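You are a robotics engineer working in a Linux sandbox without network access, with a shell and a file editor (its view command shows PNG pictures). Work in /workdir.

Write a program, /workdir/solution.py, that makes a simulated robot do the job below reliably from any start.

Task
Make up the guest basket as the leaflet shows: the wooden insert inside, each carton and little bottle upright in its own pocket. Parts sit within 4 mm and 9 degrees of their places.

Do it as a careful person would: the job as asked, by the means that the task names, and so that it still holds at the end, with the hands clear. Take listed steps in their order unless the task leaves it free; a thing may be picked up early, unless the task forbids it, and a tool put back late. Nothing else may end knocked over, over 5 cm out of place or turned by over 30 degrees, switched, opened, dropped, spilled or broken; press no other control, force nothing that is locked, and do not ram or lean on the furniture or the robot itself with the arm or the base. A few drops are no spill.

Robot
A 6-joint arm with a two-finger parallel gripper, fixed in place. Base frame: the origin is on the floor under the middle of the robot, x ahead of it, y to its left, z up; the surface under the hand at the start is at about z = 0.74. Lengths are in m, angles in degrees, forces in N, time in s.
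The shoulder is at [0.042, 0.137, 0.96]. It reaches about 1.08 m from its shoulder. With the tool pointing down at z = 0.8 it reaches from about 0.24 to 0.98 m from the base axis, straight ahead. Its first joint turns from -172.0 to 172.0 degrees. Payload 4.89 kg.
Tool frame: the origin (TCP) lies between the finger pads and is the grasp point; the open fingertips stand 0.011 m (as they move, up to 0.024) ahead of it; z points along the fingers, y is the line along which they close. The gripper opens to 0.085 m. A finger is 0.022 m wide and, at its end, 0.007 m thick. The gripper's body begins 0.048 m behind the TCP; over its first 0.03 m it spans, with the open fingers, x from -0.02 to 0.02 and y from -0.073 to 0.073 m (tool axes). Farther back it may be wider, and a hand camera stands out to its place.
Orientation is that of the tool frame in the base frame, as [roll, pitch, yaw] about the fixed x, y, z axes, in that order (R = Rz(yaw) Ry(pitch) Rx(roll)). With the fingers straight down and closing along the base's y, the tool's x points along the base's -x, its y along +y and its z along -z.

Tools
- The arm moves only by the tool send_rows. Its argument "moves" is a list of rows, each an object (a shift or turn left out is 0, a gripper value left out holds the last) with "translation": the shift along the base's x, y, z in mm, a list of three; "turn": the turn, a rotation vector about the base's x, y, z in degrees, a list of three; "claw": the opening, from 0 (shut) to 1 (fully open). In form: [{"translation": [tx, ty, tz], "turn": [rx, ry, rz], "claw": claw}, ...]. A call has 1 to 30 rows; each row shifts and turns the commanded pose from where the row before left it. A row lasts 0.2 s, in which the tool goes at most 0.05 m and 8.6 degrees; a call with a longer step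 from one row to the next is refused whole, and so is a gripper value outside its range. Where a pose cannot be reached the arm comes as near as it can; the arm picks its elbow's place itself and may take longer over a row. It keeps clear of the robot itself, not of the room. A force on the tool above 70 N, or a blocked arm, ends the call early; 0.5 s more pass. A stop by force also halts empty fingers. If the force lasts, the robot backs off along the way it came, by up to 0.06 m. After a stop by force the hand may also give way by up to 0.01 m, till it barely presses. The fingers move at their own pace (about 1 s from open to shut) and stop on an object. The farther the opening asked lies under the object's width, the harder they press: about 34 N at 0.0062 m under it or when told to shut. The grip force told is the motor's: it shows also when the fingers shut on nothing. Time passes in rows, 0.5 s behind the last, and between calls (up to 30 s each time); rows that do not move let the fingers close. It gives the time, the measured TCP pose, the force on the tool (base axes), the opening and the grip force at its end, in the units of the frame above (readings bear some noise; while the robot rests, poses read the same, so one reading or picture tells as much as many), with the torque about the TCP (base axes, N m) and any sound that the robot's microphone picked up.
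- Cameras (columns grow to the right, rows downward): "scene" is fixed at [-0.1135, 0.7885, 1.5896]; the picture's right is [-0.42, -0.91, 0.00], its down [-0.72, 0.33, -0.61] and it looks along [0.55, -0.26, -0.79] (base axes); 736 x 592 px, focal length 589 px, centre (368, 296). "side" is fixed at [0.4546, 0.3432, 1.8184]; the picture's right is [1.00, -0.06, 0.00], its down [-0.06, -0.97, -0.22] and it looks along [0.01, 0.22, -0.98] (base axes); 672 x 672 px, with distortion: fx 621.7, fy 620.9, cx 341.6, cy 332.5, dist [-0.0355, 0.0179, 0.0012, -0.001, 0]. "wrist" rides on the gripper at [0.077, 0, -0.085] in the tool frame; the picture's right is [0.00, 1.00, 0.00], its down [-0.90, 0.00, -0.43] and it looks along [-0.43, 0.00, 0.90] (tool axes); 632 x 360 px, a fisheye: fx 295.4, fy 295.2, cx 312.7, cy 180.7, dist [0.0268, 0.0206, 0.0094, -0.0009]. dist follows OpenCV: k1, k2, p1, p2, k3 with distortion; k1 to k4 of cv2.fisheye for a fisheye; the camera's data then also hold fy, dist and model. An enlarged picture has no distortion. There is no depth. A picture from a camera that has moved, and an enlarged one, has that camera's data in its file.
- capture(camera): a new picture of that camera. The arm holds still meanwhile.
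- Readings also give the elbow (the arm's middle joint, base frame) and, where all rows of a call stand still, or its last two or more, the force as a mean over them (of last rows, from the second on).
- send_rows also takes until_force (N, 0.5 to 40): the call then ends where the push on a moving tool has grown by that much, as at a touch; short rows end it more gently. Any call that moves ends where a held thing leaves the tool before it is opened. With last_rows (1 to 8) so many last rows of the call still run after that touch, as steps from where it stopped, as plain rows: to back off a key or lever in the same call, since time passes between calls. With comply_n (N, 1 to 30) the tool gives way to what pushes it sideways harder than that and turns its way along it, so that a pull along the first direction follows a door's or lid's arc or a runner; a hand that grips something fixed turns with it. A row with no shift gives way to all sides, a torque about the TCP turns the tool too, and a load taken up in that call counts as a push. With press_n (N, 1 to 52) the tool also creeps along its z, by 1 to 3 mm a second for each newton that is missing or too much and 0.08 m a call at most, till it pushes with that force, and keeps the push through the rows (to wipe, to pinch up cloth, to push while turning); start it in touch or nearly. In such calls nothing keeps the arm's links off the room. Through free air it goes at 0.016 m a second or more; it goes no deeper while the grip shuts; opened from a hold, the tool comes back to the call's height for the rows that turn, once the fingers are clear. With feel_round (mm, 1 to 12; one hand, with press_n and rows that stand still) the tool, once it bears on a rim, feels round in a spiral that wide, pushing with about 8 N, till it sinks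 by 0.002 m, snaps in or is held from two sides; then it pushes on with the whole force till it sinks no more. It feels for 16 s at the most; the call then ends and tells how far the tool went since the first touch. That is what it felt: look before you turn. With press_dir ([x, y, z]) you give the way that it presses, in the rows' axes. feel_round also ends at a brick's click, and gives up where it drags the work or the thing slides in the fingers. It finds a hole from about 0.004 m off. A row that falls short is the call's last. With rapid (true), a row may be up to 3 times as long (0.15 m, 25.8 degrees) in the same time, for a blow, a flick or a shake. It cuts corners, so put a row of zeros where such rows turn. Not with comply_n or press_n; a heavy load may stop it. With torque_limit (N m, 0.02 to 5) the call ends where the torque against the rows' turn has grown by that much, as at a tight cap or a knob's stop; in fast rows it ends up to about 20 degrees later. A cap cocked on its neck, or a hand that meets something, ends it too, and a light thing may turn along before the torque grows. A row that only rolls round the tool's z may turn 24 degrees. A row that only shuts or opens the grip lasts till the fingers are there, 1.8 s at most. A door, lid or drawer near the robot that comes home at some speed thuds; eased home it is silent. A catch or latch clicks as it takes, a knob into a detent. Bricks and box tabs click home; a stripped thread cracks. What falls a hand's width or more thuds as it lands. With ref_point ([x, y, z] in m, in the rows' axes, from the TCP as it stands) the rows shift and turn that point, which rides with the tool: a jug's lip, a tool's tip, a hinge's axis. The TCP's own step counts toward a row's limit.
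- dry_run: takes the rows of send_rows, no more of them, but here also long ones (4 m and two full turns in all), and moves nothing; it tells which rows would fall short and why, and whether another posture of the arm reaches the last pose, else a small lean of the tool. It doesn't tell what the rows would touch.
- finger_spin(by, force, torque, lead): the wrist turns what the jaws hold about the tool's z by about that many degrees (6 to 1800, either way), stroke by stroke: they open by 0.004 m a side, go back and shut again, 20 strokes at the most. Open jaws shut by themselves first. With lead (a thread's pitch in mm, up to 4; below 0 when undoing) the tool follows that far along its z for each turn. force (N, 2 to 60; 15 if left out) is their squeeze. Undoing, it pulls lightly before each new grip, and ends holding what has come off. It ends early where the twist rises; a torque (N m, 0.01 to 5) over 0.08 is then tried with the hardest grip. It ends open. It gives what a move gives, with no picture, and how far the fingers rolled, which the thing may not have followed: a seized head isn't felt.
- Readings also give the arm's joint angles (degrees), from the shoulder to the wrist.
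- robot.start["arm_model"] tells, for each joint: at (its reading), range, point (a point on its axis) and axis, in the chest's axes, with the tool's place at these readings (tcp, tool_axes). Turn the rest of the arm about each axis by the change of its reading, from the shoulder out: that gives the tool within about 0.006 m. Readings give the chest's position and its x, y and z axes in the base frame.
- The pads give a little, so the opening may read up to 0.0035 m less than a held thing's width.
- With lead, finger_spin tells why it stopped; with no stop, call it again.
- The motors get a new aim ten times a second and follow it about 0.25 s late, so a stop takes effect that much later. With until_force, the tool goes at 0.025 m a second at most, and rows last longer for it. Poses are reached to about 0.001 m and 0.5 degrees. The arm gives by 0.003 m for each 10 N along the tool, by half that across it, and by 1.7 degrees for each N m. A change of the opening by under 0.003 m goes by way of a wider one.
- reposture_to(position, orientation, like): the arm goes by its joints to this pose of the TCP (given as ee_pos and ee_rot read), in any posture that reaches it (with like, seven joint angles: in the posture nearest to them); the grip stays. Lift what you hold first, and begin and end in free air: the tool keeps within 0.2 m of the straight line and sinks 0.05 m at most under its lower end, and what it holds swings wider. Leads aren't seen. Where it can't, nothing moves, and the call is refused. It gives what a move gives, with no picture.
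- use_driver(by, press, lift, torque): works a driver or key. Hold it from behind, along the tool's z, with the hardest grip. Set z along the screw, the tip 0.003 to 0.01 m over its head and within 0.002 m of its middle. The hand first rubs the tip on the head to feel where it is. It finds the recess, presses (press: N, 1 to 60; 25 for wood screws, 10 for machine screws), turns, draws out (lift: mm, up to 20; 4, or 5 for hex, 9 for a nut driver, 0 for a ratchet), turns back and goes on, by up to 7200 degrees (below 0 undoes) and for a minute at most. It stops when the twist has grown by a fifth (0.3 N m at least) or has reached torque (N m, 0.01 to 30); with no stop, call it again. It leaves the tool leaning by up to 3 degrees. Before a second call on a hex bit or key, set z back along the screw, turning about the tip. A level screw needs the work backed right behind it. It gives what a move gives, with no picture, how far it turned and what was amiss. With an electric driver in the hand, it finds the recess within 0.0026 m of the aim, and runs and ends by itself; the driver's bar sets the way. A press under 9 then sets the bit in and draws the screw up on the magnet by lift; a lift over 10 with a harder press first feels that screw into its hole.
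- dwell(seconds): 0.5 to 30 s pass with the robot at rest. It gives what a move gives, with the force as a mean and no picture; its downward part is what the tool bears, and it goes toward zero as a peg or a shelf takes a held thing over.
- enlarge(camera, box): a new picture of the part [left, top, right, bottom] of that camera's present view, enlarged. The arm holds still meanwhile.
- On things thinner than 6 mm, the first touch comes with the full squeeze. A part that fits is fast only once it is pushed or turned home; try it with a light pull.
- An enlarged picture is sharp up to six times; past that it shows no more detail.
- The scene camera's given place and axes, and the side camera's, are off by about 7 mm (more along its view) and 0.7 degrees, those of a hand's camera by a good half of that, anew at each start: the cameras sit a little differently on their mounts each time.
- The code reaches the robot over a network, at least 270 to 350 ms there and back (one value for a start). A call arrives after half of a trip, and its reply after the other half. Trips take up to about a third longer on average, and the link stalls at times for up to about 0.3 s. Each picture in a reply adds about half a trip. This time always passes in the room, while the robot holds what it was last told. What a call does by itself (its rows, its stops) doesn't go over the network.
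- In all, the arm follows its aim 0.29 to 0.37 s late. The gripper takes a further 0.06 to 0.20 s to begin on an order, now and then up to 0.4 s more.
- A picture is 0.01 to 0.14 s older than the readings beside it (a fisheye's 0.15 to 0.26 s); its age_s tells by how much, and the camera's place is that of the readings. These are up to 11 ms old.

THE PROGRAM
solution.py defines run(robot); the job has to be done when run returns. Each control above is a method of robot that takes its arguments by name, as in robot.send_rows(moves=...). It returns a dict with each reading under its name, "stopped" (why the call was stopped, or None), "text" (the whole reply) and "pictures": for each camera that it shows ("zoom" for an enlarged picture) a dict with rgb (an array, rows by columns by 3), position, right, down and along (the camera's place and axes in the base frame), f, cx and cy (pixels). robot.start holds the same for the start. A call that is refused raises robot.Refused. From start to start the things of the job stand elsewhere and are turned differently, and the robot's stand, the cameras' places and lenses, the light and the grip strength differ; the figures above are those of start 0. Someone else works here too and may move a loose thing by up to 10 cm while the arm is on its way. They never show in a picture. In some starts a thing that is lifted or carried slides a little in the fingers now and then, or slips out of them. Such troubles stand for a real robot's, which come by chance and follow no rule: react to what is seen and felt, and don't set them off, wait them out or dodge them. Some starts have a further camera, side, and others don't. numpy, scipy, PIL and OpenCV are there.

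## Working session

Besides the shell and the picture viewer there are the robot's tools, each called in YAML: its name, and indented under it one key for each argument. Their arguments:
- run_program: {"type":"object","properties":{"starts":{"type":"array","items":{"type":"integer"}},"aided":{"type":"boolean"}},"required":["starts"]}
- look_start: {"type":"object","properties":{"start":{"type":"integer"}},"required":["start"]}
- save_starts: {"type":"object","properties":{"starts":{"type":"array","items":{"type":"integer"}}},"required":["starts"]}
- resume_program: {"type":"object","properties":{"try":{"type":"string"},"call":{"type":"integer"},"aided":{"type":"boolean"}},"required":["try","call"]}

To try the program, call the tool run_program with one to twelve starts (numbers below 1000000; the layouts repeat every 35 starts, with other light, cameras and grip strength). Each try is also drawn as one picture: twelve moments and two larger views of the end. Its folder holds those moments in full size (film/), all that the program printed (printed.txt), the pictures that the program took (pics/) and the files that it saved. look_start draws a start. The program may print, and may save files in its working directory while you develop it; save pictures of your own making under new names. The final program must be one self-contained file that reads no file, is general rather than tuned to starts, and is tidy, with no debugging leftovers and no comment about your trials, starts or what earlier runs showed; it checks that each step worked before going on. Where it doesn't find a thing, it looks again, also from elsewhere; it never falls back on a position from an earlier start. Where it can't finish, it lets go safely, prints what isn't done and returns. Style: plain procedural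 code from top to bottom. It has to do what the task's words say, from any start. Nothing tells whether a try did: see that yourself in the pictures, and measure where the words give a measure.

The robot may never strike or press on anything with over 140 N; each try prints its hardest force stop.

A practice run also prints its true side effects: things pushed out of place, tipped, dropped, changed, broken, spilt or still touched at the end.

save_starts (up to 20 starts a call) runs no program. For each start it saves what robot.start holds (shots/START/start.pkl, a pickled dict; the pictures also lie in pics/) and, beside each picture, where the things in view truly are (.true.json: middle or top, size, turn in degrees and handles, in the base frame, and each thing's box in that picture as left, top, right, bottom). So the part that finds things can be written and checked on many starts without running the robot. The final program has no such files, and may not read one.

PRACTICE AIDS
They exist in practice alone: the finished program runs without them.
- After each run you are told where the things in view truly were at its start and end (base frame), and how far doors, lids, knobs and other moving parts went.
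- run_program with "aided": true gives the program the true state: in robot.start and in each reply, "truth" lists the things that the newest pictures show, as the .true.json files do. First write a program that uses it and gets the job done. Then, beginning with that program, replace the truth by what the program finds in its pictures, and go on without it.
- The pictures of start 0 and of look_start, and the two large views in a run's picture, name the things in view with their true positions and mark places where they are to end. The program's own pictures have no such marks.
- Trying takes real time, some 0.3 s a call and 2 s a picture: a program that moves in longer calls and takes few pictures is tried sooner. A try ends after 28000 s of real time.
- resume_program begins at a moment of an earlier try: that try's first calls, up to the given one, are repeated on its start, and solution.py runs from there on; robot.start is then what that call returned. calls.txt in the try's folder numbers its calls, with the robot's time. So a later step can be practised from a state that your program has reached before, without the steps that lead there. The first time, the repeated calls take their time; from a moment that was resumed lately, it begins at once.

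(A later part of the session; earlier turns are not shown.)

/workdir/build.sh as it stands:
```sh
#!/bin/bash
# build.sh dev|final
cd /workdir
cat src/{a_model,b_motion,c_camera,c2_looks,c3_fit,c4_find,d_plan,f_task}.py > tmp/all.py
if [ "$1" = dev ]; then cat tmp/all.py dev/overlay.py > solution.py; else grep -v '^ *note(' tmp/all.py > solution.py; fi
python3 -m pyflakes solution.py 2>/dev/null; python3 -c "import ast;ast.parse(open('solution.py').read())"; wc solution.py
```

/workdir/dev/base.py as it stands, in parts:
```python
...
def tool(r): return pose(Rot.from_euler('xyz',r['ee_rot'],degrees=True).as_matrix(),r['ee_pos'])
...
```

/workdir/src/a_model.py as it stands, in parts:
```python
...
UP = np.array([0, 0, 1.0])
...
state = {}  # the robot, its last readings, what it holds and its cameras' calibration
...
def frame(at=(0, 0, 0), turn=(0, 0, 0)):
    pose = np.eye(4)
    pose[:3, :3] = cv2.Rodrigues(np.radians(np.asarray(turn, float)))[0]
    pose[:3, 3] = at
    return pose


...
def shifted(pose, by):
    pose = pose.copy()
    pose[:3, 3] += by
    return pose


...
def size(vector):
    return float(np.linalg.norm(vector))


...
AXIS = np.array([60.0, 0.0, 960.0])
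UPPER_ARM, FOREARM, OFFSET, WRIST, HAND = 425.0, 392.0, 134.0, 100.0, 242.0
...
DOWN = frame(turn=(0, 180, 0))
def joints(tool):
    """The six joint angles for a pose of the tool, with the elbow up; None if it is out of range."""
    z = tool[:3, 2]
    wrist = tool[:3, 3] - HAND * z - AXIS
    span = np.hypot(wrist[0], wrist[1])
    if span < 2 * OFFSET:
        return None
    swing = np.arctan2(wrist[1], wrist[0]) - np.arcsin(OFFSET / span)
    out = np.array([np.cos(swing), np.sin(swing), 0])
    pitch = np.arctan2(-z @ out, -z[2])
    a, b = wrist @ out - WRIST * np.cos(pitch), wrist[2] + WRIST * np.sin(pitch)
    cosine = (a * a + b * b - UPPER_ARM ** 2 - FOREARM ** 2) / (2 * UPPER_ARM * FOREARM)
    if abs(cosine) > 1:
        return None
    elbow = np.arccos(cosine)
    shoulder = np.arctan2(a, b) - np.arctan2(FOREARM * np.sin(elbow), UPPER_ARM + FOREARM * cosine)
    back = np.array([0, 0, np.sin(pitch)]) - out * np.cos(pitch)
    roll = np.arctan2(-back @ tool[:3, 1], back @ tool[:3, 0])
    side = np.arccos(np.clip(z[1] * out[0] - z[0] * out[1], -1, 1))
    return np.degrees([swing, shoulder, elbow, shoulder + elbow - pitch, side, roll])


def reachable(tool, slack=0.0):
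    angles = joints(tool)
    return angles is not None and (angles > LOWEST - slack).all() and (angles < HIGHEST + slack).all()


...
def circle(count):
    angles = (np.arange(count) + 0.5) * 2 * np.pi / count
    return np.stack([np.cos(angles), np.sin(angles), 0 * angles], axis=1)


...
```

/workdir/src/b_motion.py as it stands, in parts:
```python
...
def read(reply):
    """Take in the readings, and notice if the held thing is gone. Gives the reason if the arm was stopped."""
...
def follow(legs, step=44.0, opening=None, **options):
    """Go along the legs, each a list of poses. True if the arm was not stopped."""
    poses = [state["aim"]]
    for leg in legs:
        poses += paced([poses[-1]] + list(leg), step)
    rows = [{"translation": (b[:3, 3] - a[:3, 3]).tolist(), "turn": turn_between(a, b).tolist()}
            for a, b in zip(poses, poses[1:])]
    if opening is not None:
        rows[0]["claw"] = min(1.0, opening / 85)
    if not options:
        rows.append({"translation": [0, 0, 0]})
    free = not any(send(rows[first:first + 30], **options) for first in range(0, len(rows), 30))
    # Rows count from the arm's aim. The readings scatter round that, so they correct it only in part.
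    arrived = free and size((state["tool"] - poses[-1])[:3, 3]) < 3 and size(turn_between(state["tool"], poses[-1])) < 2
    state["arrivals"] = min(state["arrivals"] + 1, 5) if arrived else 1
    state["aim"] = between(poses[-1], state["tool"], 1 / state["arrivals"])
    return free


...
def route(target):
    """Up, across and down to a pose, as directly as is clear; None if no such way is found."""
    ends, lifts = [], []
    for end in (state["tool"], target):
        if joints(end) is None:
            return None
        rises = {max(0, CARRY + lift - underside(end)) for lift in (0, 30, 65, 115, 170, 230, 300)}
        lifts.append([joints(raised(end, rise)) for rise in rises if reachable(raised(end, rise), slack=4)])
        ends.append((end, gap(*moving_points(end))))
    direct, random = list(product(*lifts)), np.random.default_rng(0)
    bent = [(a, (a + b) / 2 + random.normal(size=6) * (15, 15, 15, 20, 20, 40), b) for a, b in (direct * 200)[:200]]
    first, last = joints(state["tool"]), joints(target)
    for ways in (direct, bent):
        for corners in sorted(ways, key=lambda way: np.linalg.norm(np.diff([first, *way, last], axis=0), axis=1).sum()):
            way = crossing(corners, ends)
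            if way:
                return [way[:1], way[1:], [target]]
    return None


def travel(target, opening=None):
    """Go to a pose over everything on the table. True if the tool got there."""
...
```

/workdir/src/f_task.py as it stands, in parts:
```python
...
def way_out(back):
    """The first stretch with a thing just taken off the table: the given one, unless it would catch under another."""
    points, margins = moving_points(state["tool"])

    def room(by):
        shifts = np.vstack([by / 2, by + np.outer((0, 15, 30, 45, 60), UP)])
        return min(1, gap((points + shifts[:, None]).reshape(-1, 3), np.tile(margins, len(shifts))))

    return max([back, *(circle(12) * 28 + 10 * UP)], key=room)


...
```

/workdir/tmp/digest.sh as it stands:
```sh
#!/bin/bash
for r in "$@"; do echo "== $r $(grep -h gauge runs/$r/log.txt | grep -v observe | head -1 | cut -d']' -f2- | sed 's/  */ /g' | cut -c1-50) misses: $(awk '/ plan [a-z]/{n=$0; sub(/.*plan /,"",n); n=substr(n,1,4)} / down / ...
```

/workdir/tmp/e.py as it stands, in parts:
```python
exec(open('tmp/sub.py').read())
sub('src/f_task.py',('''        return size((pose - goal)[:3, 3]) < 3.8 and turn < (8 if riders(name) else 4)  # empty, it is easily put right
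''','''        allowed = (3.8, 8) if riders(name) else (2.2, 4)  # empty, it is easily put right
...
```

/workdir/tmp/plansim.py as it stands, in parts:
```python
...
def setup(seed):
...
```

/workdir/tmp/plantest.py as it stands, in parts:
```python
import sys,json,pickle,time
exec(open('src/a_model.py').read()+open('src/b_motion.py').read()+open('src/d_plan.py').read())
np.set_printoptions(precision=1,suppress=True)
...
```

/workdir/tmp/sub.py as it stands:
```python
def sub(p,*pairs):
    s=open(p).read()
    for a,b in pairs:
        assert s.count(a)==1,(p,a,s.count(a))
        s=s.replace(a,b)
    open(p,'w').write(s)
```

```bash
cd /workdir && cat > tmp/e1.py <<'EOF'
exec(open('tmp/sub.py').read())
sub('src/b_motion.py',
('''    if opening is not None:
        rows[0]["claw"] = min(1.0, opening / 85)
    if not options:
        rows.append({"translation": [0, 0, 0]})
''','''    if not options:
        rows.append({"translation": [0, 0, 0]})
    if opening is not None:
        rows[0]["claw"] = min(1.0, opening / 85)
'''))
EOF
python3 tmp/e1.py && ./build.sh final && cat src/c_camera.py src/c2_looks.py src/c3_fit.py
```

```text
 1782 11146 85432 solution.py


# ---------------------------------------------------------------- the cameras

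MOUNT = frame((77, 0, -84.5), (0, -25.5, 0)) @ frame(turn=(0, 0, 90))  # the hand's camera, as built
MOUNT_DOUBTS = {"wrist": np.diag([4, 4, 4, 0.4, 0.4, 0.4]), "scene": np.diag([10, 10, 15, 0.8, 0.8, 0.8])}
SCENE_PLAY = np.diag([0.5, 0.5, 0, 0, 0, 0])


def given_pose(picture):
    pose = frame(np.array(picture["position"]) * 1000)
    pose[:3, :3] = Rotation.from_matrix(np.stack([picture[axis] for axis in ("right", "down", "along")], 1)).as_matrix()
    return pose


def enlarged(source, box):
    reply = state["robot"].enlarge(camera=source, box=[int(value) for value in box])
    return make_view(source, reply["pictures"]["zoom"])


def wrist_view():
    rows, columns = state["robot"].start["pictures"]["wrist"]["rgb"].shape[:2]
    return enlarged("wrist", [(columns - rows) / 2, 0, (columns + rows) / 2, rows])


def scene_view(points=None):
    """The scene camera's picture: all of it, or enlarged round these points."""
    whole = state["robot"].start["pictures"]["scene"]
    rows, columns = whole["rgb"].shape[:2]
    if points is None:
        return enlarged("scene", [0, 0, columns, rows])
    lens = {"f": whole["f"], "centre": np.array([whole["cx"], whole["cy"]])}
    pixels = pixels_of(lens, moved(inverse(state["mounts"]["scene"]), points))
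    half = min(max(62, np.ptp(pixels, axis=0).max() / 2 + 15), rows / 2)
    centre = np.clip((pixels.min(axis=0) + pixels.max(axis=0)) / 2, half, (columns - half, rows - half))
    return enlarged("scene", [*(centre - half), *(centre + half)])


def make_view(source, picture):
    """A picture made ready for measuring, with the robot's state when it was taken."""
    view = {"source": source, "tool": state["tool"], "held": state["held"], "f": picture["f"],
            "centre": np.array([picture["cx"], picture["cy"]]) - 0.5, "tones": tones(source, picture["rgb"]),
            "soft": cv2.GaussianBlur(picture["rgb"].astype(np.float32), (0, 0), 0.7)}
    view["clear"] = clear_of_robot(view, picture["rgb"].shape[:2])
    return view


def preview(source, tool):
    """A coarse view without a picture, to tell what a camera would see with the tool at this pose."""
    f, centre = 110.0, np.array([75, 75])
    if source == "scene":
        whole = state["robot"].start["pictures"]["scene"]
        f, centre = whole["f"] / 2, np.array(whole["rgb"].shape[1::-1]) // 4
    view = {"source": source, "tool": tool, "held": state["held"], "f": f, "centre": centre}
    view["clear"] = clear_of_robot(view, 2 * centre[::-1])
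    return view


def camera(view):
    mount = state["mounts"][view["source"]]
    return view["tool"] @ mount if view["source"] == "wrist" else mount


def pixels_of(view, local):
    return local[..., :2] / np.maximum(local[..., 2:], 5.0) * view["f"] + view["centre"]


def project(view, points):
    return pixels_of(view, moved(inverse(camera(view)), points))


def clear_of_robot(view, shape):
    """The part of a picture that the robot doesn't cover."""
    mask = np.ones(shape, np.uint8)
    hand = hand_solids(state["opening"], fingertip(state["opening"]))
    parts = [moved(view["tool"], skin(solid, 8)[0]) for solid in hand]
    if view["source"] == "wrist":
        parts = parts[:11]
    elif joints(view["tool"]) is not None:
        ring = 65 * circle(16) @ camera(view)[:3, :3].T
        parts += [centre + ring for centre in arm_points(view["tool"])]
    for points in parts:
        local = moved(inverse(camera(view)), points)
        pixels = np.round(pixels_of(view, local[local[:, 2] > 20])).astype(np.int32)
        if len(pixels):
            cv2.fillConvexPoly(mask, cv2.convexHull(pixels), 0)
    mask[[0, -1]] = mask[:, [0, -1]] = 0
    return cv2.erode(mask, np.ones((7, 7), np.uint8))


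def lookup(image, pixels):
    rows, columns = image.shape[:2]
    cells = np.round(pixels).astype(int)
    return image[np.clip(cells[..., 1], 0, rows - 1), np.clip(cells[..., 0], 0, columns - 1)]


def in_sight(view, points, skip=()):
    """Which points lie in the picture with nothing known in front of them."""
    seen = lookup(view["clear"], project(view, points)) > 0
    things = dict(world, **({view["held"]: view["tool"] @ state["grip"]} if view["held"] else {}))
    ways, along = unit(camera(view)[:3, 3] - points), np.arange(2, 260, 5.0)
    for name, pose in things.items():
        passing = np.linalg.norm(np.cross(middle(name, pose) - points, ways), axis=1) < extent(name)
        tested = np.flatnonzero(seen & passing)
        if name in skip or not len(tested):
            continue
        rays = points[tested, None] + ways[tested, None] * along[:, None]
        room = depth_outside(name, pose, rays.reshape(-1, 3)).reshape(len(tested), -1)
        seen[tested] = (room > np.minimum(along / 12 - 0.5, 1.5)).all(axis=1)
    return seen


def aimed(point, azimuth, elevation, range_=0.0, roll=0.0):
    """The tool's pose that has the hand's camera look at a point, from the given direction and range."""
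    eye = frame(point, (0, 0, azimuth)) @ frame(turn=(0, elevation - 90, 0)) @ frame((0, 0, range_))
    return eye @ DOWN @ frame(turn=(0, 0, 90 + roll)) @ inverse(MOUNT)


def look(points, range_, earlier=()):
    """The earlier views and one more, from a clear place unlike theirs that shows most of these points."""
    centre, now, blank = points.mean(axis=0), joints(state["tool"]), preview("wrist", state["tool"])
    options = []
    for turn, elevation, farther in product(range(-150, 151, 30), (82, 68, 54), (0, 1)):
        tool = aimed(centre, heading(centre - AXIS) + turn, elevation, range_ + 90 * farther)
        if not reachable(tool) or underside(tool) < TABLE + 25 or gap(*moving_points(tool)) < 15:
            continue
        alike = sum(max(0, 1 - size(turn_between(tool, view["tool"])) / 70) for view in earlier)
        hidden = 1 - in_sight(dict(blank, tool=tool), points).mean()
        effort = np.abs(joints(tool) - now).max() / 400 + abs(joints(tool)[5]) / 900
        options.append((2 * hidden + alike + effort + abs(elevation - 68) / 200 + farther / 2, len(options), tool))
    for _, _, tool in sorted(options)[:8]:
        if travel(tool):
            return [*earlier, wrist_view()]
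    return list(earlier)


# ---------------------------------------------------------------- what things look like

# Each colour as logarithms against the table's white: its range of brightness, its palest and its
# deepest tint (red over green, green over blue), and how far a tint may stray from those.
COLOURS = {
    "white": (-1.0, 0.5, 0.0, 0.0, 0.04, 0.09, 0.05), "cream": (-0.7, 0.2, 0.035, 0.13, 0.06, 0.22, 0.035),
    "dark": (-4.0, -1.15, 0.0, -0.02, 0.24, 0.31, 0.09), "black": (-4.0, -0.8, 0.0, -0.02, 0.07, 0.1, 0.07),
    "blue": (-1.8, -0.2, -0.2, -0.25, -0.4, -0.5, 0.12), "teal": (-2.0, -0.3, -0.35, 0.0, -0.9, 0.03, 0.12),
    "red": (-1.9, -0.3, 0.55, 0.12, 0.9, 0.28, 0.1), "green": (-2.4, -0.5, -0.09, 0.35, -0.16, 1.2, 0.12),
    "pink": (-2.1, -0.2, 0.3, -0.08, 0.6, -0.09, 0.1), "orange": (-2.2, -0.3, 0.3, 0.5, 0.44, 1.4, 0.06),
    "wood": (-1.4, -0.3, 0.15, 0.17, 0.21, 0.33, 0.05), "cane": (-1.6, -0.2, 0.17, 0.42, 0.28, 1.0, 0.07),
    "handle": (-1.2, -0.1, 0.12, 0.32, 0.18, 0.52, 0.05), "print": (-4.0, -0.55, 0.0, 0.0, 0.2, 0.3, 0.2)}
DOTS = {"green": (-26.35, -13.4, -64.65, -32.9), "pink": (-9.3, -28.0, -22.95, -68.9),
        "orange": (9.3, -28.0, 22.95, -68.9), "white": (26.35, -13.4, 64.65, -32.9)}
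DRAWINGS = [(-150, 193, 30), (-50, 193, 30), (50, 193, 30), (149, 193, 30), (-27, 58, 36), (125, 65, 52)]


def tones(source, rgb):
    """Each pixel's brightness and tint against the table's white."""
    logs = np.log(cv2.GaussianBlur(rgb.astype(np.float32), (0, 0), 0.8) + 6)
    found = np.dstack([logs.mean(axis=2), logs[..., 0] - logs[..., 1], logs[..., 1] - logs[..., 2]])
    dimmest = logs.min(axis=2)
    low, high = np.percentile(dimmest, (88, 97))
    white = np.median(found[(dimmest >= low) & (dimmest <= high)], axis=0)
    state["casts"][source].append(white[1:])
    return found - np.float32([white[0], *np.median(state["casts"][source], axis=0)])


def likeness(view, colour):
    """How well each pixel goes with a colour, from 0 to 1."""
    if colour not in view:
        low, high, *tints, stray = COLOURS[colour]
        light, tint = view["tones"][..., 0], view["tones"][..., 1:] - np.float32(tints[:2])
        deeper = np.float32(tints[2:]) - np.float32(tints[:2])
        tint -= np.clip(tint @ deeper / (deeper @ deeper), 0, 1)[..., None] * deeper
        off = (tint ** 2).sum(axis=2) / stray ** 2 + (light - np.clip(light, low, high)) ** 2 / 0.3 ** 2
        view[colour] = (1 / (1 + off ** 2)).astype(np.float16)
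    return view[colour]


@lru_cache(None)
def painted(name):
    """A thing as boxes and rods, each with its colour; the one that tells it apart comes first."""
    if name in BOTTLES:
        parts = [(rod(12.0, (0.7, 40.3)), BOTTLES[name]), (rod(11.5, (40.3, 54.3)), "black")]
        return parts[::-1] if BOTTLES[name] == "white" else parts
    if name in CARTONS:
        colour, width, depth, height = CARTONS[name]
        section = (-width / 2, width / 2), (-depth / 2, depth / 2)
        return [(block(*section, (height - BAND, height)), colour), (block(*section, (0, height - BAND)), "dark")]
    if name in ("insert", "disc"):
        return [(rod(79, (0, INSERT_TOP)), "wood")]
    if name == "basket":
        return [(handle, "handle") for handle in solids(name)[1:]]
    return [(solids(name)[0], "white")]


def edge(points, face, beyond, outward, along):
    """Rows for points on an edge, which shows where its face is seen and the face beyond it is not."""
    return np.stack(np.broadcast_arrays(points, face, beyond, outward, along), axis=-2).reshape(-1, 5, 3)


def crease(points, face, beyond):
    face, beyond = np.broadcast_arrays(face, beyond)
    return edge(points, face, beyond, unit(face + beyond), unit(np.cross(face, beyond)))


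def stripe(points, face, outward):
    return edge(points, face, -np.asarray(face), outward, np.cross(face, outward))


def flanks(centres, first, second, radius, facets):
    """The edges of a round bar, as those of one with many facets."""
    def normal(angles):
        return first[:, None] * np.cos(angles)[:, None] + second[:, None] * np.sin(angles)[:, None]

    angles, half = np.arange(facets) * 2 * np.pi / facets, np.pi / facets
    points = centres[:, None] + radius * normal(angles)
    return np.vstack([crease(points, normal(angles + s), normal(angles - s)) for s in (-half, half)])


def spaced(half, spacing):
    count = max(2, round(2 * half / spacing))
    return ((np.arange(count) + 0.5) / count * 2 - 1)[:, None] * half


def edges_of(solid, spacing, facets):
    """The rows for all edges of a box or rod."""
    kind, pose, half = solid
    x, y, z = axes = np.eye(3)
    rows = []
    if kind == "box":
        for i, j, k in permutations(range(3)):
            for face, beyond in product((axes[i], -axes[i]), (axes[j], -axes[j])):
                rows.append(crease((face + beyond) * half + spaced(half[k], spacing) * axes[k], face, beyond))
    else:
        ring = circle(max(10, round(2 * np.pi * half[0] / spacing)))
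        for end in (z, -z):
            rows += [crease(ring * half[0] + end * half, *pair) for pair in ((end, ring), (ring, end))]
        rows.append(flanks(spaced(half[2], spacing) * z, x[None], y[None], half[0], facets))
    rows = np.vstack(rows) @ pose[:3, :3].T
    rows[:, 0] += pose[:3, 3]
    return rows


@lru_cache(None)
def edges(name, fine):
    """All of a thing's edges, as (colour on their inner side, rows)."""
    spacing = (2.5 if fine else 7) * max(1, extent(name) / 60) ** 0.6
    facets, found = 32 if fine else 8, []
    for solid, colour in painted(name):
        rows = edges_of(solid, spacing, facets)
        for other, _ in painted(name):
            if other is not solid:
                rows = rows[distance(other, rows[:, 0] + rows[:, 1] - rows[:, 2]) > 0]
                joined = distance(other, rows[:, 0] - rows[:, 1] + rows[:, 2]) < 0
                rows[joined, 0] -= rows[joined, 1] * np.maximum(distance(other, rows[joined, 0]), 0)[:, None]
                rows[joined] = stripe(rows[joined, 0], rows[joined, 1], rows[joined, 2])
        found.append((colour, rows))
    ring = circle(16 if fine else 4)
    if name == "insert":
        for colour, (x, y, outer_x, outer_y) in DOTS.items():
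            found.append((colour, np.vstack([stripe(ring * 5.5 + (x, y, INSERT_TOP), UP, ring),
                                             stripe(ring * 4.5 + (outer_x, outer_y, INSERT_TOP), UP, ring)])))
    if name == "basket":
        ring = circle(120 if fine else 32)
        rows = flanks(ring * 104.5 + 58 * UP, ring, UP[None], 5.5, facets // 2 + 4)
        found = [("handle", np.vstack([rows for _, rows in found])),
                 ("cane", rows[np.hypot(rows[:, 0, 0], rows[:, 0, 1]) > 106])]
    if name == "leaflet":
        board, ring = frame(turn=(LEAFLET_SLOPE, 0, 0))[:3, :3], circle(8)
        rows = [stripe(ring * radius + (x, y, 1), UP, ring) for x, y, radius in DRAWINGS]
        found = found if fine else [("print", np.vstack(rows) @ board.T)] + found
    return found


# ---------------------------------------------------------------- fitting a thing's edges to pictures

def dots(a, b):
    return np.einsum("...i,...i->...", a, b)


def grazing(rows):
    """The sine of the angle under which a flat face is too thin and too glossy to show its colour."""
    return 0.2 * (dots(rows[:, 1], rows[:, 2]) < 0.1)


def sampled(image, pixels):
    return cv2.remap(image, pixels.astype(np.float32), None, cv2.INTER_LINEAR, borderMode=cv2.BORDER_REPLICATE)


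def edges_seen(name, pose, view, reach):
    """For each point of a thing's edges that should show, the likeliest edges in the picture near it."""
    groups = edges(name, True)
    rows = np.vstack([rows for _, rows in groups]) @ pose[:3, :3].T
    group = np.concatenate([np.full(len(rows), index) for index, (_, rows) in enumerate(groups)])
    rows[:, 0] += pose[:3, 3]
    sight = camera(view)[:3, 3] - rows[:, 0]
    least = grazing(rows) / 2 * np.linalg.norm(sight, axis=1).mean()
    used, sight = (dots(sight, rows[:, 1]) > least) & (dots(sight, rows[:, 2]) <= least), unit(sight)
    used &= (np.abs(dots(sight, rows[:, 3])) < 0.97) & (np.abs(dots(sight, rows[:, 4])) < 0.96)
    expected = used.sum()
    used[used] = in_sight(view, rows[used, 0], skip=(name,))
    if used.sum() < 4:
        return None
    points, outward, along, group = rows[used, 0], rows[used, 3], rows[used, 4], group[used]
    pixels = project(view, points)
    lengths = np.linalg.norm(np.cross(sight[used], along), axis=1)
    along = unit(project(view, points + 0.1 * along) - pixels)
    across = along[:, ::-1] * (1, -1)
    across *= np.sign(dots(across, project(view, points + 0.1 * outward) - pixels))[:, None]
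    local = moved(inverse(camera(view)), points)
    scale = view["f"] / local[:, 2]

    steps = np.arange(-1, 2 * int(min(34, reach * np.median(scale) + 5)) + 2)
    steps = steps - steps.mean()
    lines = pixels[:, None] + across[:, None] * steps[:, None]
    profile = sum(sampled(view["soft"], lines + along[:, None] * side) for side in (-1.5, 0, 1.5)) / 3
    slope = np.linalg.norm(profile[:, 2:] - profile[:, :-2], axis=2)
    before, here, after = slope[:, :-2], slope[:, 1:-1], slope[:, 2:]
    offsets = steps[2:-2] + np.clip((after - before) / (2 * (2 * here - before - after) + 1e-6), -0.5, 0.5)
    contrast = here / (np.linalg.norm(profile[:, 2:-2], axis=2) + 30)
    inside, outside = np.zeros((2, *here.shape))
    for index, (colour, _) in enumerate(groups):
        mine = group == index
        inside[mine] = lookup(likeness(view, colour), lines[mine, 2:-2] - 2.5 * across[mine, None])
        outside[mine] = lookup(likeness(view, colour), lines[mine, 2:-2] + 2.5 * across[mine, None])
    weights = (here > before) & (here >= after) & (lookup(view["clear"], lines[:, 2:-2]) > 0)
    weights = weights * contrast ** 2 / (contrast ** 2 + 0.07 ** 2) * (0.12 + 0.88 * inside) * (1 - 0.65 * outside)
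    best = np.argsort(-weights, axis=1)[:, :4]
    rate = np.c_[across, -dots(across, local[:, :2]) / local[:, 2]] * scale[:, None]
    return {"points": points, "local": local, "rate": rate, "world rate": rate @ camera(view)[:3, :3].T,
            "scale": scale, "lengths": lengths, "share": [len(points) / expected],
            "source": np.full(len(points), view["source"]),
            "offsets": np.take_along_axis(offsets, best, 1), "weights": np.take_along_axis(weights, best, 1)}


def fit_edges(name, pose, views, pivot, spread, reach, calibrating=None):
    """Move a thing till its edges lie on those in the pictures. Gives the pose and the edges found there.

    The spread tells how far it may be off, along and about the pivot's axes. A camera that is being calibrated
    moves on its mount as well, within the doubt that is left about its place. Otherwise the scene camera, which
    is the coarser one, has a little play while the fit lasts.
    """
    source = calibrating or "scene"
    doubt, total, normal = np.diag([*spread, *np.zeros(6)]), np.zeros(12), np.eye(12)
    doubt[6:, 6:] = state["doubts"][source] if calibrating else SCENE_PLAY
    mount = state["mounts"][source]
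    for blur in (reach, reach / 2, reach / 4, 0.3, 0):
        seen = [found for found in (edges_seen(name, pose, view, 2 * blur) for view in views) if found]
        seen = {key: np.concatenate([found[key] for found in seen]) for key in seen[0]} if seen else None
        if not seen or not blur:
            break
        rate, arm = seen["world rate"] @ pivot[:3, :3], moved(inverse(pivot), seen["points"])
        own = -seen["rate"] * (seen["source"] == source)[:, None]
        slopes = np.c_[rate, np.radians(np.cross(arm, rate)), own, np.radians(np.cross(seen["local"], own))] @ doubt
        step = np.zeros(12)
        for width in np.geomspace(blur, blur / 2, 6):
            sigma = np.hypot(width * seen["scale"], 0.7)[:, None]
            odds = seen["weights"] * np.exp(-((seen["offsets"] - (slopes @ step)[:, None]) / sigma) ** 2 / 2)
            odds /= (odds.sum(axis=1, keepdims=True) + 0.06) * 3 * sigma ** 2
            normal = (slopes * odds.sum(axis=1)[:, None]).T @ slopes + np.eye(12)
            step = np.linalg.solve(normal, slopes.T @ (odds * seen["offsets"]).sum(axis=1) - total)
        total += step
        step = doubt @ step
        pose = pivot @ frame(step[:3], step[3:6]) @ inverse(pivot) @ pose
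        state["mounts"][source] = state["mounts"][source] @ frame(step[6:9], step[9:])
    if calibrating:
        state["doubts"][source] = doubt[6:, 6:] @ np.linalg.cholesky(np.linalg.inv(normal)[6:, 6:])
    else:
        state["mounts"][source] = mount
    return pose, seen


def support(seen):
    """The share of a thing's edges that the pictures bear out; those seen end on count for little."""
    if seen is None:
        return 0.0
    near = np.abs(seen["offsets"]) < 1 + 0.5 * seen["scale"][:, None]
    return float(np.average(np.minimum((seen["weights"] * near).max(axis=1) / 0.3, 1), weights=seen["lengths"] ** 2))
```

```bash
cd /workdir && export OMP_NUM_THREADS=1 OPENBLAS_NUM_THREADS=1 && cat > tmp/e1.py <<'EOF'
exec(open('tmp/sub.py').read())
sub('src/a_model.py',
('with the elbow up; None if it is out of range."""','with the elbow up; straight if the pose is too far off."""'),
('''    span = np.hypot(wrist[0], wrist[1])
    if span < 2 * OFFSET:
        return None
    swing = np.arctan2(wrist[1], wrist[0]) - np.arcsin(OFFSET / span)
''','''    swing = np.arctan2(wrist[1], wrist[0]) - np.arcsin(OFFSET / max(OFFSET, np.hypot(wrist[0], wrist[1])))
'''),
('''    cosine = (a * a + b * b - UPPER_ARM ** 2 - FOREARM ** 2) / (2 * UPPER_ARM * FOREARM)
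    if abs(cosine) > 1:
        return None
''','''    cosine = np.clip((a * a + b * b - UPPER_ARM ** 2 - FOREARM ** 2) / (2 * UPPER_ARM * FOREARM), -1, 1)
'''),
('''    angles = joints(tool)
    return angles is not None and (angles''','''    angles, wrist = joints(tool), tool[:3, 3] - HAND * tool[:3, 2] - AXIS
    return size(wrist[:2]) > 2 * OFFSET and (angles'''))
sub('src/b_motion.py',
('''    ends, lifts = [], []
    for end in (state["tool"], target):
        if joints(end) is None:
            return None
''','''    if not reachable(target, slack=6):
        return None
    ends, lifts = [], []
    for end in (state["tool"], target):
'''))
sub('src/c_camera.py',('    elif joints(view["tool"]) is not None:\n','    else:\n'))
sub('src/f_task.py',
('''    return max([back, *(circle(12) * 28 + 10 * UP)], key=room)''',
'''    aside = [by for by in circle(12) * 28 + 10 * UP if reachable(shifted(state["tool"], by + 60 * UP), slack=2)]
    return max([back, *aside], key=room)'''))
EOF
python3 tmp/e1.py && ./build.sh final && python3 tmp/lint.py; awk 'length>120' solution.py; grep -n "joints(" src/*.py dev/*.py | cut -c1-150; timeout 300 python3 -u tmp/plansim.py "[69,37,1,2,3,4,6,7,8,9]"; cat > tmp/r7.py <<'EOF'
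exec(open('tmp/plansim.py').read().split("if __name__")[0])
setup(3)
class R:
    Refused=ValueError
    def send_rows(self,moves,**o):
        print(len(moves),moves[0]); T=state['tool']
        return dict(ee_pos=T[:3,3]/1000,ee_rot=Rotation.from_matrix(T[:3,:3]).as_euler('xyz',degrees=True),opening=.03,stopped=None)
T=frame((586,203,1041))@DOWN
state.update(robot=R(),tool=T,aim=T,arrivals=5,opening=30.)
print(travel(T,31.0), travel(T), travel(shifted(T,(900,0,0))), joints(shifted(T,(900,0,0))), reachable(shifted(T,(-500,-200,0))))
EOF
python3 tmp/r7.py
```

```text
 1778 11155 85483 solution.py
unused {'run'}
src/a_model.py:104:def joints(tool):
src/a_model.py:122:    angles, wrist = joints(tool), tool[:3, 3] - HAND * tool[:3, 2] - AXIS
src/a_model.py:288:    elbow, first, second, _ = arm_frames(joints(tool))
src/b_motion.py:116:        lifts.append([joints(raised(end, rise)) for rise in rises if reachable(raised(end, rise), slack=4)])
src/b_motion.py:120:    first, last = joints(state["tool"]), joints(target)
src/c_camera.py:121:    centre, now, blank = points.mean(axis=0), joints(state["tool"]), preview("wrist", state["tool"])
src/c_camera.py:129:        effort = np.abs(joints(tool) - now).max() / 400 + abs(joints(tool)[5]) / 900
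src/d_plan.py:92:    angles, least = joints(tool), 0.7 - slack
src/f_task.py:181:            effort = np.abs(joints(tool) - joints(now)).max() / 600
69 OK  34 shampoo r670 gap1 182mm/90>90(12s) home(5s)
37 OK  2 conditioner r852 gap0 131mm/90>90(11s) home(4s)
1 OK  1 lotion r724 gap0 131mm/90>90(8s) home(4s)
2 OK  2 dental kit r554 gap20 home(2s)
3 OK  3 dental kit r646 gap10 home(2s)
4 OK  4 shower cap r771 gap20 107mm/90>0(4s) home(0s)
6 OK  6 lotion r780 gap1 270mm/90>90(9s) home(4s)
7 OK  7 comb r854 gap20 206mm/90>90(3s) home(3s)
8 OK  8 shower cap r782 gap20 51mm/90>0(5s) home(1s)
9 OK  9 lotion r606 gap20 home(5s)
1 {'translation': [0, 0, 0], 'claw': 0.36470588235294116}
1 {'translation': [0, 0, 0]}
True True False [ 2.76 76.39  0.   76.39 90.    2.76] False
```

```bash
cd /workdir && tmp/digest.sh $(ls runs | grep ^037) | grep -E '^==|False opening|<<<<<|MOVED|STOP [a-z]' | grep -v 'plan ' | cut -c1-150; echo; tmp/digest.sh $(ls runs | grep ^036) | grep -E '^==' | sed 's/gauge.*misses/misses/'; grep -c INJECT runs/037*/log.txt
```

```text
== 037_start0  gauge [ 0.5 -0.1 0.4] [-0. 0.3 0. ] (1.1473826068 misses: loti dent dent 
[803.2 397 105] !! MOVED dental kit [-44. -85. 0.] tilt 90 hand at [-33.1 62.8 49.3]
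[803.2 399 105] take dental kit False opening 48.7
== 037_start12  gauge [-0.8 -0.2 0.7] [ 0.2 -0.1 0. ] (0.57297128 misses: dent 
[ 67.0 29 16] observe dental kit r 0.84 sh 0.54 change 4.6mm 3.0deg err [3.6 2.1 0.4] tilt 90.0/90 <<<<< <notice_changes #13
[444.2 213 65] observe lotion r 0.66 sh 0.89 err [-3.3 0.3 1.9] tilt 86.0/91 <<<<< <search #95
[480.9 216 96] observe lotion r 0.73 sh 0.63 change 4.8mm 1.6deg err [-0.4 -1.8 -1.4] tilt 86.3/91 <<<<< <take #97
[480.9 216 97] take lotion False opening 38.1
== 037_start15  gauge [0.2 0. 0.3] [-0. 0.3 -0. ] (0.700242203869 misses: comb 
== 037_start18  gauge [-0.2 -0.6 0.6] [-0.1 0.1 -0. ] (0.77219012 misses: 
[ 57.4 23 16] !! MOVED basket [ 25. -53. 0.] tilt 0 hand at [-24.3 69.3 125.6]
[568.5 284 85] observe soap r 0.73 sh 1.00 err [-0.2 3.6 0.1] tilt 89.8/90 <<<<< <search #125
[581.4 287 91] take soap False opening 30.9
[795.1 390 120] take dental kit False opening 0.0
== 037_start21  gauge [-0.4 0.9 0.1] [-0.4 0.1 0. ] (1.2497342250 misses: soap soap 
[ 58.1 23 15] !! MOVED basket [ 3. -4. 0.] tilt 0 hand at [-16.3 77.7 140.6]
[300.7 140 57] observe bath gel r 0.57 sh 0.58 change 3.6mm 0.0deg err [3.8 0.1 0.5] tilt 0.0/0 <<<<< <notice_changes #63
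[300.7 140 57] take conditioner False opening 36.8
[316.4 146 66] observe conditioner r 0.81 sh 1.00 change 1.2mm 4.3deg err [-0.1 0.3 1.3] tilt 93.4/89 <<<<< <take #67
[331.4 152 69] grip conditioner r 0.86 sh 0.73 (0.86) change 0.4mm 0.1deg err [ 0.2 -0. 1. ] tilt 90.0/87 <<<<< <measure_held #69
[338.7 156 70] grip conditioner r 0.88 sh 0.73 (0.88) change 0.4mm 0.1deg err [-0.1 -0.3 1.5] tilt 90.0/87 <<<<< <measure_held #71
[346.5 160 70] !! MOVED conditioner [1. 3. 0.] tilt 90 hand at [-14.6 5.7 52.1]
[537.7 264 90] observe lotion r 0.79 sh 1.00 err [-0.3 1.1 -0.4] tilt 85.4/90 <<<<< <search #117
[561.8 268 103] observe lotion r 0.73 sh 1.00 change 7.3mm 2.4deg err [-3.8 1.6 5.9] tilt 84.9/90 <<<<< <take #119
[566.7 271 103] observe lotion r 0.72 sh 1.00 change 2.8mm 1.3deg err [-5.1 1.2 8.3] tilt 83.9/90 <<<<< <take #121
[566.7 271 103] take lotion False opening 62.1
[584.9 275 110] observe lotion r 0.77 sh 0.86 change 2.6mm 2.0deg err [-4. 1.4 6. ] tilt 85.9/90 <<<<< <take #123
[584.9 275 111] take lotion False opening 31.0
[594.7 278 117] observe lotion r 0.78 sh 1.00 change 2.4mm 2.1deg err [-2.3 0.1 4.7] tilt 86.4/90 <<<<< <take #125
[600.0 281 118] observe lotion r 0.79 sh 0.91 change 1.1mm 1.3deg err [-2.7 0.5 3.8] tilt 87.4/90 <<<<< <take #127
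[605.6 283 118] !! MOVED lotion [-3. 0. 0.] tilt 91 hand at [ 9.7 -20. 26.7]
[618.5 288 120] grip lotion r 0.63 sh 0.68 (0.45) change 6.1mm 2.6deg err [ 0.8 1.2 -2. ] tilt 87.7/94 <<<<< <measure_held #129
[625.0 292 120] grip lotion r 0.65 sh 0.68 (0.65) change 0.3mm 0.1deg err [ 1.2 0.3 -1.9] tilt 88.0/94 <<<<< <show_held #131
[629.7 295 121] grip lotion r 0.66 sh 0.68 (0.66) change 0.3mm 0.1deg err [ 0.8 1.6 -1. ] tilt 89.9/95 <<<<< <measure_held #133
[636.8 299 121] grip lotion r 0.63 sh 0.67 (0.63) change 0.4mm 0.1deg err [ 1.1 1.6 -2.3] tilt 89.8/95 <<<<< <measure_held #135
[832.2 397 149] observe soap r 0.72 sh 1.00 err [ 2.8 -3.2 8.7] tilt 38.4/20 <<<<< <search #181
[848.3 400 152] observe soap r 0.71 sh 0.80 change 7.1mm 5.7deg err [ 3.8 -1.7 1.8] tilt 33.3/20 <<<<< <take #183
[848.3 400 153] take soap False opening 30.8
[859.5 403 156] observe soap r 0.68 sh 0.81 change 1.6mm 3.1deg err [ 4.7 -0.4 2. ] tilt 34.0/20 <<<<< <take #185
[864.9 406 158] observe soap r 0.62 sh 0.90 change 1.6mm 1.1deg err [6.2 0.2 1.8] tilt 34.3/20 <<<<< <take #187
[864.9 406 158] take soap False opening 25.1
[879.6 409 167] observe soap r 0.69 sh 0.82 change 3.8mm 8.3deg err [ 2.5 -0.4 0.9] tilt 26.1/20 <<<<< <take #189
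[879.6 409 167] take soap False opening 66.3
[893.6 415 172] observe soap r 0.60 sh 0.89 change 0.9mm 1.4deg err [ 0.1 -1.1 1.9] tilt 23.2/20 <<<<< <take #193
[986.7 467 188] observe shower cap r 0.85 sh 0.41 err [ 1.4 0.5 -2.1] tilt 90.0/89 <<<<< <search #214
[1025.7 481 206] observe shower cap r 0.89 sh 0.70 err [ 1.2 1. -2.1] tilt 90.0/89 <<<<< <search #222
== 037_start24  gauge [1.2 0.8 0.4] [0. 0.3 0. ] (0.6525400497601 misses: 
[273.8 137 48] observe conditioner r 0.73 sh 1.00 err [-1. -0.3 0.7] tilt 92.5/89 <<<<< <search #61
[300.4 145 55] !! MOVED insert [ 2. -3. 0.] tilt 0 hand at [-0.4 -1.7 24.3]
== 037_start27  gauge [-0.8 0.4 0.2] [ 0.6 -0. 0. ] (0.9798666240 misses: sham sham sham 
== 037_start3  gauge [ 0.6 0.4 -0.1] [0.3 0.2 0. ] (0.5621236889 misses: 
[642.6 310 128] observe comb r 0.76 sh 0.59 change 4.8mm 0.1deg err [ 2.5 3.4 -0.1] tilt 90.0/90 <<<<< <notice_changes #137
[642.6 310 128] take shower cap False opening 31.0
== 037_start30  gauge [ 0.9 0.3 -0.2] [0.4 0.2 0. ] (0.8334115903 misses: 
[ 57.8 23 15] !! MOVED basket [ 10. -16. 0.] tilt 0 hand at [-12.1 39.7 131.2]
[240.0 107 49] take shampoo False opening 2.7
[1006.1 486 145] !! MOVED comb [85. 26. 0.] tilt 90 hand at [-54.3 49. 46.7]
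[1006.1 488 146] take comb False opening 44.0
== 037_start33  gauge [1. 1.1 0.3] [0. 0.3 0. ] (0.64906203625297 misses: 
[563.3 279 70] observe shower cap r 0.71 sh 1.00 err [3.1 7.2 1.7] tilt 13.9/0 <<<<< <search #122
[570.3 282 71] observe shower cap r 0.70 sh 1.00 change 1.8mm 1.9deg err [4.4 6.8 0.5] tilt 13.7/0 <<<<< <take #124
[575.8 285 72] observe shower cap r 0.73 sh 1.00 change 1.0mm 1.2deg err [3.6 6.9 1.1] tilt 13.2/0 <<<<< <take #126
[586.4 291 72] grip shower cap r 0.50 sh 0.77 (0.49) change 8.3mm 12.0deg err [-0.7 11.3 0.1] tilt 12.0/14 <<<<< <measure_held #128
[591.8 295 73] grip shower cap r 0.54 sh 0.80 (0.49) change 8.7mm 12.1deg err [ 5.9 5.6 -0.5] tilt 12.2/17 <<<<< <measure_held #130
[597.3 299 74] grip shower cap r 0.51 sh 0.80 (0.51) change 0.2mm 0.1deg err [ 5.5 6. -0.4] tilt 0.2/14 <<<<< <measure_held #132
== 037_start6  gauge [-0.1 0.2 0.4] [-0.1 0.1 0. ] (0.9795391638 misses: 
[ 56.8 23 14] !! MOVED basket [ 3. -25. 0.] tilt 0 hand at [ -0.1 81.3 133.2]
[337.9 156 55] take bath gel False opening 36.8
== 037_start9  gauge [-0. 0.1 0.7] [0.2 0.1 0. ] (1.782071991488 misses: show 
[ 59.3 23 14] !! MOVED basket [-4. 10. 0.] tilt 0 hand at [ 8.4 8.4 127.9]
[459.7 206 77] observe lotion r 0.66 sh 1.00 err [ 84.5 744.7 -45.9] tilt 90.0/0 <<<<< <search #92

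== 036_start12  misses: 
== 036_start13  misses: 
== 036_start14  misses: 
== 036_start15  misses: 
== 036_start16  misses: show 
== 036_start17  misses: 
== 036_start18  misses: 
== 036_start19  misses: 
== 036_start20  misses: dent 
== 036_start21  misses: cond 
== 036_start22  misses: 
== 036_start23  misses: comb comb comb 
runs/037_start0/log.txt:8
runs/037_start12/log.txt:7
runs/037_start15/log.txt:7
runs/037_start18/log.txt:8
runs/037_start21/log.txt:7
runs/037_start24/log.txt:7
runs/037_start27/log.txt:6
runs/037_start3/log.txt:5
runs/037_start30/log.txt:9
runs/037_start33/log.txt:8
runs/037_start6/log.txt:7
runs/037_start9/log.txt:9
```

```bash
cd /workdir && cat > tmp/miss.sh <<'EOF'
#!/bin/bash
# lines from the last plan to each missed descent
for r in "$@"; do echo "== $r"; awk '/ plan [a-z]/{buf=""} {buf=buf $0 "\n"} / down /{if($0 !~ /True/ || $(NF-1)+0>3 || $(NF-2)+0>3) {printf "%s", buf; buf=""; m=3}} m>0 && /grip /{print "   after:" $0; m=0}' runs/$r/log.txt | grep -v -E 'lower |observe (insert|basket)|STOP the push' | sed 's/  */ /g' | cut -c1-150; done
EOF
chmod +x tmp/miss.sh; tmp/miss.sh 037_start27 037_start0 037_start12 037_start15 037_start9
```

```text
== 037_start27
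[188.0 91 40] plan shampoo STOP [264.4 473.5 740. ] cost 8.2 tilt 31 w 23.6 30.6 at [10. 17.4 57.6] back [ 0. 0. 30.]
[201.6 94 40] observe shampoo r 0.77 sh 1.00 change 2.0mm 0.6deg err [-0. -0.3 0.7] tilt 90.0/90 <take #43
[207.0 97 41] observe shampoo r 0.78 sh 1.00 change 0.2mm 0.5deg err [-0.2 -0.3 0.9] tilt 90.3/90 <take #45
[214.5 100 41] take shampoo True opening 23.3
[220.2 103 41] grip shampoo r 0.88 sh 0.76 (0.88) change 0.2mm 0.0deg err [-0.6 -0.2 0.7] tilt 0.3/0 <measure_held #47
[228.2 107 42] grip shampoo r 0.89 sh 0.76 (0.89) change 0.3mm 0.1deg err [-0.5 -0.6 0.8] tilt 0.2/0 <measure_held #49
[232.5 109 42] down [ 0.1 -0. 11.4] False
 after:[234.0 112 43] grip shampoo r 0.89 sh 0.76 (0.89) change 0.2mm 0.0deg err [-0.2 -0.8 0.4] tilt 0.2/0 <measure_held #51
[234.0 112 43] grip shampoo r 0.89 sh 0.76 (0.89) change 0.2mm 0.0deg err [-0.2 -0.8 0.4] tilt 0.2/0 <measure_held #51
[234.0 112 43] !! SHOW shampoo
[241.1 115 43] grip shampoo r 0.92 sh 0.76 (0.92) change 0.2mm 0.0deg err [-0.5 0.4 0.9] tilt 0.3/0 <show_held #53
[241.1 115 43] shown at [427.3 396.4 909.6]
[247.1 118 44] grip shampoo r 0.86 sh 0.76 (0.86) change 0.1mm 0.0deg err [-0.8 -1. 0.5] tilt 0.4/0 <measure_held #55
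[255.2 122 44] grip shampoo r 0.89 sh 0.76 (0.89) change 0.2mm 0.0deg err [-0.6 -0.5 0.5] tilt 0.0/0 <measure_held #57
[259.4 124 44] down [-0.1 0.3 8.8] False
 after:[261.0 127 45] grip shampoo r 0.86 sh 0.76 (0.86) change 0.1mm 0.0deg err [-0.5 -0.3 1. ] tilt 0.0/0 <measure_held #59
[261.0 127 45] grip shampoo r 0.86 sh 0.76 (0.86) change 0.1mm 0.0deg err [-0.5 -0.3 1. ] tilt 0.0/0 <measure_held #59
[261.0 127 45] !! SHOW shampoo
[268.0 130 46] grip shampoo r 0.91 sh 0.76 (0.91) change 0.2mm 0.0deg err [-0.6 0.1 0.7] tilt 0.2/0 <show_held #61
[268.0 130 46] shown at [428.3 396. 909.7]
[274.1 133 46] grip shampoo r 0.85 sh 0.76 (0.85) change 0.2mm 0.0deg err [ 0. -1. 0.3] tilt 0.2/0 <measure_held #63
[282.0 137 47] grip shampoo r 0.91 sh 0.76 (0.91) change 0.2mm 0.0deg err [-0.7 -0.3 0.5] tilt 0.2/0 <measure_held #65
[286.4 139 47] down [1.2 1. 6.8] False
 after:[288.0 142 47] grip shampoo r 0.87 sh 0.76 (0.87) change 0.2mm 0.0deg err [-0.4 -0.6 -0.1] tilt 0.2/0 <measure_held #67
== 037_start0
[535.2 258 81] plan lotion home cost 3.7 tilt 60 w 23.6 36.6 at [ 0. 11.6 66. ] back [ 0. 0. 30.]
[541.8 261 81] observe lotion r 0.79 sh 1.00 change 0.7mm 0.0deg err [ 0.5 -0.5 0.1] tilt 90.0/90 <take #117
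[547.0 264 82] observe lotion r 0.76 sh 1.00 change 0.1mm 0.0deg err [ 0.6 -0.6 0.1] tilt 90.0/90 <take #119
[555.0 267 82] take lotion True opening 23.0
[560.9 270 83] grip lotion r 0.86 sh 0.72 (0.86) change 0.5mm 0.3deg err [ 0.5 -0.2 0.6] tilt 0.1/2 <measure_held #121
[568.0 274 83] grip lotion r 0.74 sh 0.55 (0.74) change 0.7mm 0.4deg err [-0.6 -0.6 0.7] tilt 0.3/2 <measure_held #123
[573.4 276 84] down [ 0.3 0.7 19. ] True
 after:[575.4 279 84] grip lotion r 0.76 sh 0.70 (0.76) change 0.6mm 0.7deg err [0.4 0.4 0.8] tilt 0.5/2 <measure_held #125
[838.1 415 111] plan dental kit home cost 2.8 tilt 49 w 35.7 48.7 at [ -0. -3.7 183.4] back [ 0. 0. 30.]
[845.0 418 111] observe dental kit r 0.93 sh 1.00 change 1.0mm 0.3deg err [0.1 0.6 0.2] tilt 63.6/64 <take #186
[851.9 421 112] observe dental kit r 0.94 sh 1.00 change 0.3mm 0.9deg err [-0.1 0.9 0.3] tilt 63.6/64 <take #188
[859.5 424 112] take dental kit True opening 36.0
[863.7 427 113] grip dental kit r 0.89 sh 0.79 (0.89) change 1.2mm 0.5deg err [0.1 0.5 0.5] tilt 0.4/0 <measure_held #190
[870.7 431 113] grip dental kit r 0.82 sh 0.79 (0.81) change 2.2mm 1.2deg err [ 0.8 -0.4 0.5] tilt 1.3/0 <measure_held #192
[876.0 435 114] grip dental kit r 0.89 sh 0.79 (0.89) change 1.2mm 0.7deg err [ 0.7 0.1 -0.1] tilt 0.9/1 <measure_held #194
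[883.2 439 115] grip dental kit r 0.81 sh 0.79 (0.81) change 0.3mm 0.2deg err [ 0.8 -0.7 -0.2] tilt 0.6/0 <measure_held #196
[888.4 441 115] down [ 1.4 0.2 21.1] True
 after:[890.4 444 116] grip dental kit r 0.88 sh 0.79 (0.88) change 1.0mm 0.7deg err [ 0.7 -0.2 0.6] tilt 0.1/0 <measure_held #198
[890.4 444 116] grip dental kit r 0.88 sh 0.79 (0.88) change 1.0mm 0.7deg err [ 0.7 -0.2 0.6] tilt 0.1/0 <measure_held #198
[896.0 448 117] grip dental kit r 0.87 sh 0.79 (0.87) change 0.4mm 0.2deg err [ 1.5 -0.3 0.3] tilt 0.8/0 <measure_held #200
[902.6 451 117] down [-0.5 -0.3 22.1] True
 after:[904.6 454 118] grip dental kit r 0.88 sh 0.79 (0.88) change 1.4mm 1.1deg err [0.5 0.4 0.6] tilt 1.5/1 <measure_held #202
== 037_start12
[842.8 381 151] plan dental kit home cost 3.8 tilt 50 w 35.7 48.7 at [ -0. 5.6 190.6] back [ 0. 0. 30.]
[852.2 384 152] observe dental kit r 0.89 sh 1.00 change 0.9mm 0.2deg err [ 0.6 0.2 -1.1] tilt 64.9/65 <take #170
[859.5 387 152] observe dental kit r 0.91 sh 1.00 change 0.3mm 0.1deg err [ 0.5 -0.1 -1.1] tilt 64.9/65 <take #172
[867.3 390 152] take dental kit True opening 36.0
[874.3 393 153] grip dental kit r 0.95 sh 0.81 (0.95) change 0.3mm 0.3deg err [ 0.2 0. -0.9] tilt 0.6/1 <measure_held #174
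[881.6 397 154] grip dental kit r 0.88 sh 0.81 (0.88) change 0.2mm 0.1deg err [ 0.6 -0.5 -0.6] tilt 0.2/0 <measure_held #176
[887.1 399 154] down [ 0.2 0.9 19.7] True
 after:[889.1 402 155] grip dental kit r 0.86 sh 0.81 (0.85) change 0.3mm 0.3deg err [ 0.6 -0.4 -0.2] tilt 0.2/0 <measure_held #178
== 037_start15
[660.1 341 86] plan comb home cost 8.9 tilt 45 w 30.7 43.7 at [ 0. 18. 187.7] back [ 0. 0. 30.]
[665.0 344 86] observe comb r 0.90 sh 1.00 change 0.3mm 0.0deg err [ 0.3 -0.5 -0.1] tilt 90.0/90 <take #151
[671.4 347 87] observe comb r 0.84 sh 1.00 change 0.4mm 0.0deg err [ 0.2 -0.1 -0.1] tilt 90.0/90 <take #153
[678.5 350 87] take comb True opening 30.6
[683.9 353 87] grip comb r 0.85 sh 0.85 (0.85) change 0.4mm 0.2deg err [ 0.4 -0. -0.3] tilt 3.3/3 <measure_held #155
[690.5 357 88] grip comb r 0.83 sh 0.76 (0.83) change 0.3mm 0.2deg err [0.2 0.3 0. ] tilt 3.2/3 <measure_held #157
[695.5 359 88] down [ 0.3 0.5 18.2] True
 after:[697.4 362 89] grip comb r 0.80 sh 0.85 (0.80) change 0.4mm 0.2deg err [ 0.8 -0.1 0.1] tilt 3.5/4 <measure_held #159
== 037_start9
[678.5 300 128] plan shower cap home cost 7.6 tilt 45 w 17.8 30.8 at [24.9 0. 60.7] back [ 0. 0. 30.]
[689.2 303 128] observe shower cap r 0.86 sh 0.92 change 0.5mm 0.2deg err [ 0.1 -0.3 0.3] tilt 90.0/90 <take #136
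[694.9 306 129] observe shower cap r 0.74 sh 0.76 change 0.4mm 0.2deg err [ 0.4 -0.2 0.7] tilt 90.0/90 <take #138
[702.7 309 129] take shower cap True opening 18.0
[709.0 312 129] grip shower cap r 0.91 sh 0.65 (0.91) change 0.2mm 0.2deg err [-0.1 -0. -0.1] tilt 0.2/0 <measure_held #140
[716.3 316 130] grip shower cap r 0.83 sh 0.64 (0.83) change 0.4mm 0.1deg err [-1. 0.5 -0.5] tilt 0.0/0 <measure_held #142
[722.8 318 130] down [0.1 0.2 3.6] True
 after:[794.0 351 137] grip dental kit r 0.94 sh 0.86 (0.94) change 0.3mm 0.2deg err [0.4 0.2 0.2] tilt 0.2/0 <measure_held #157
```

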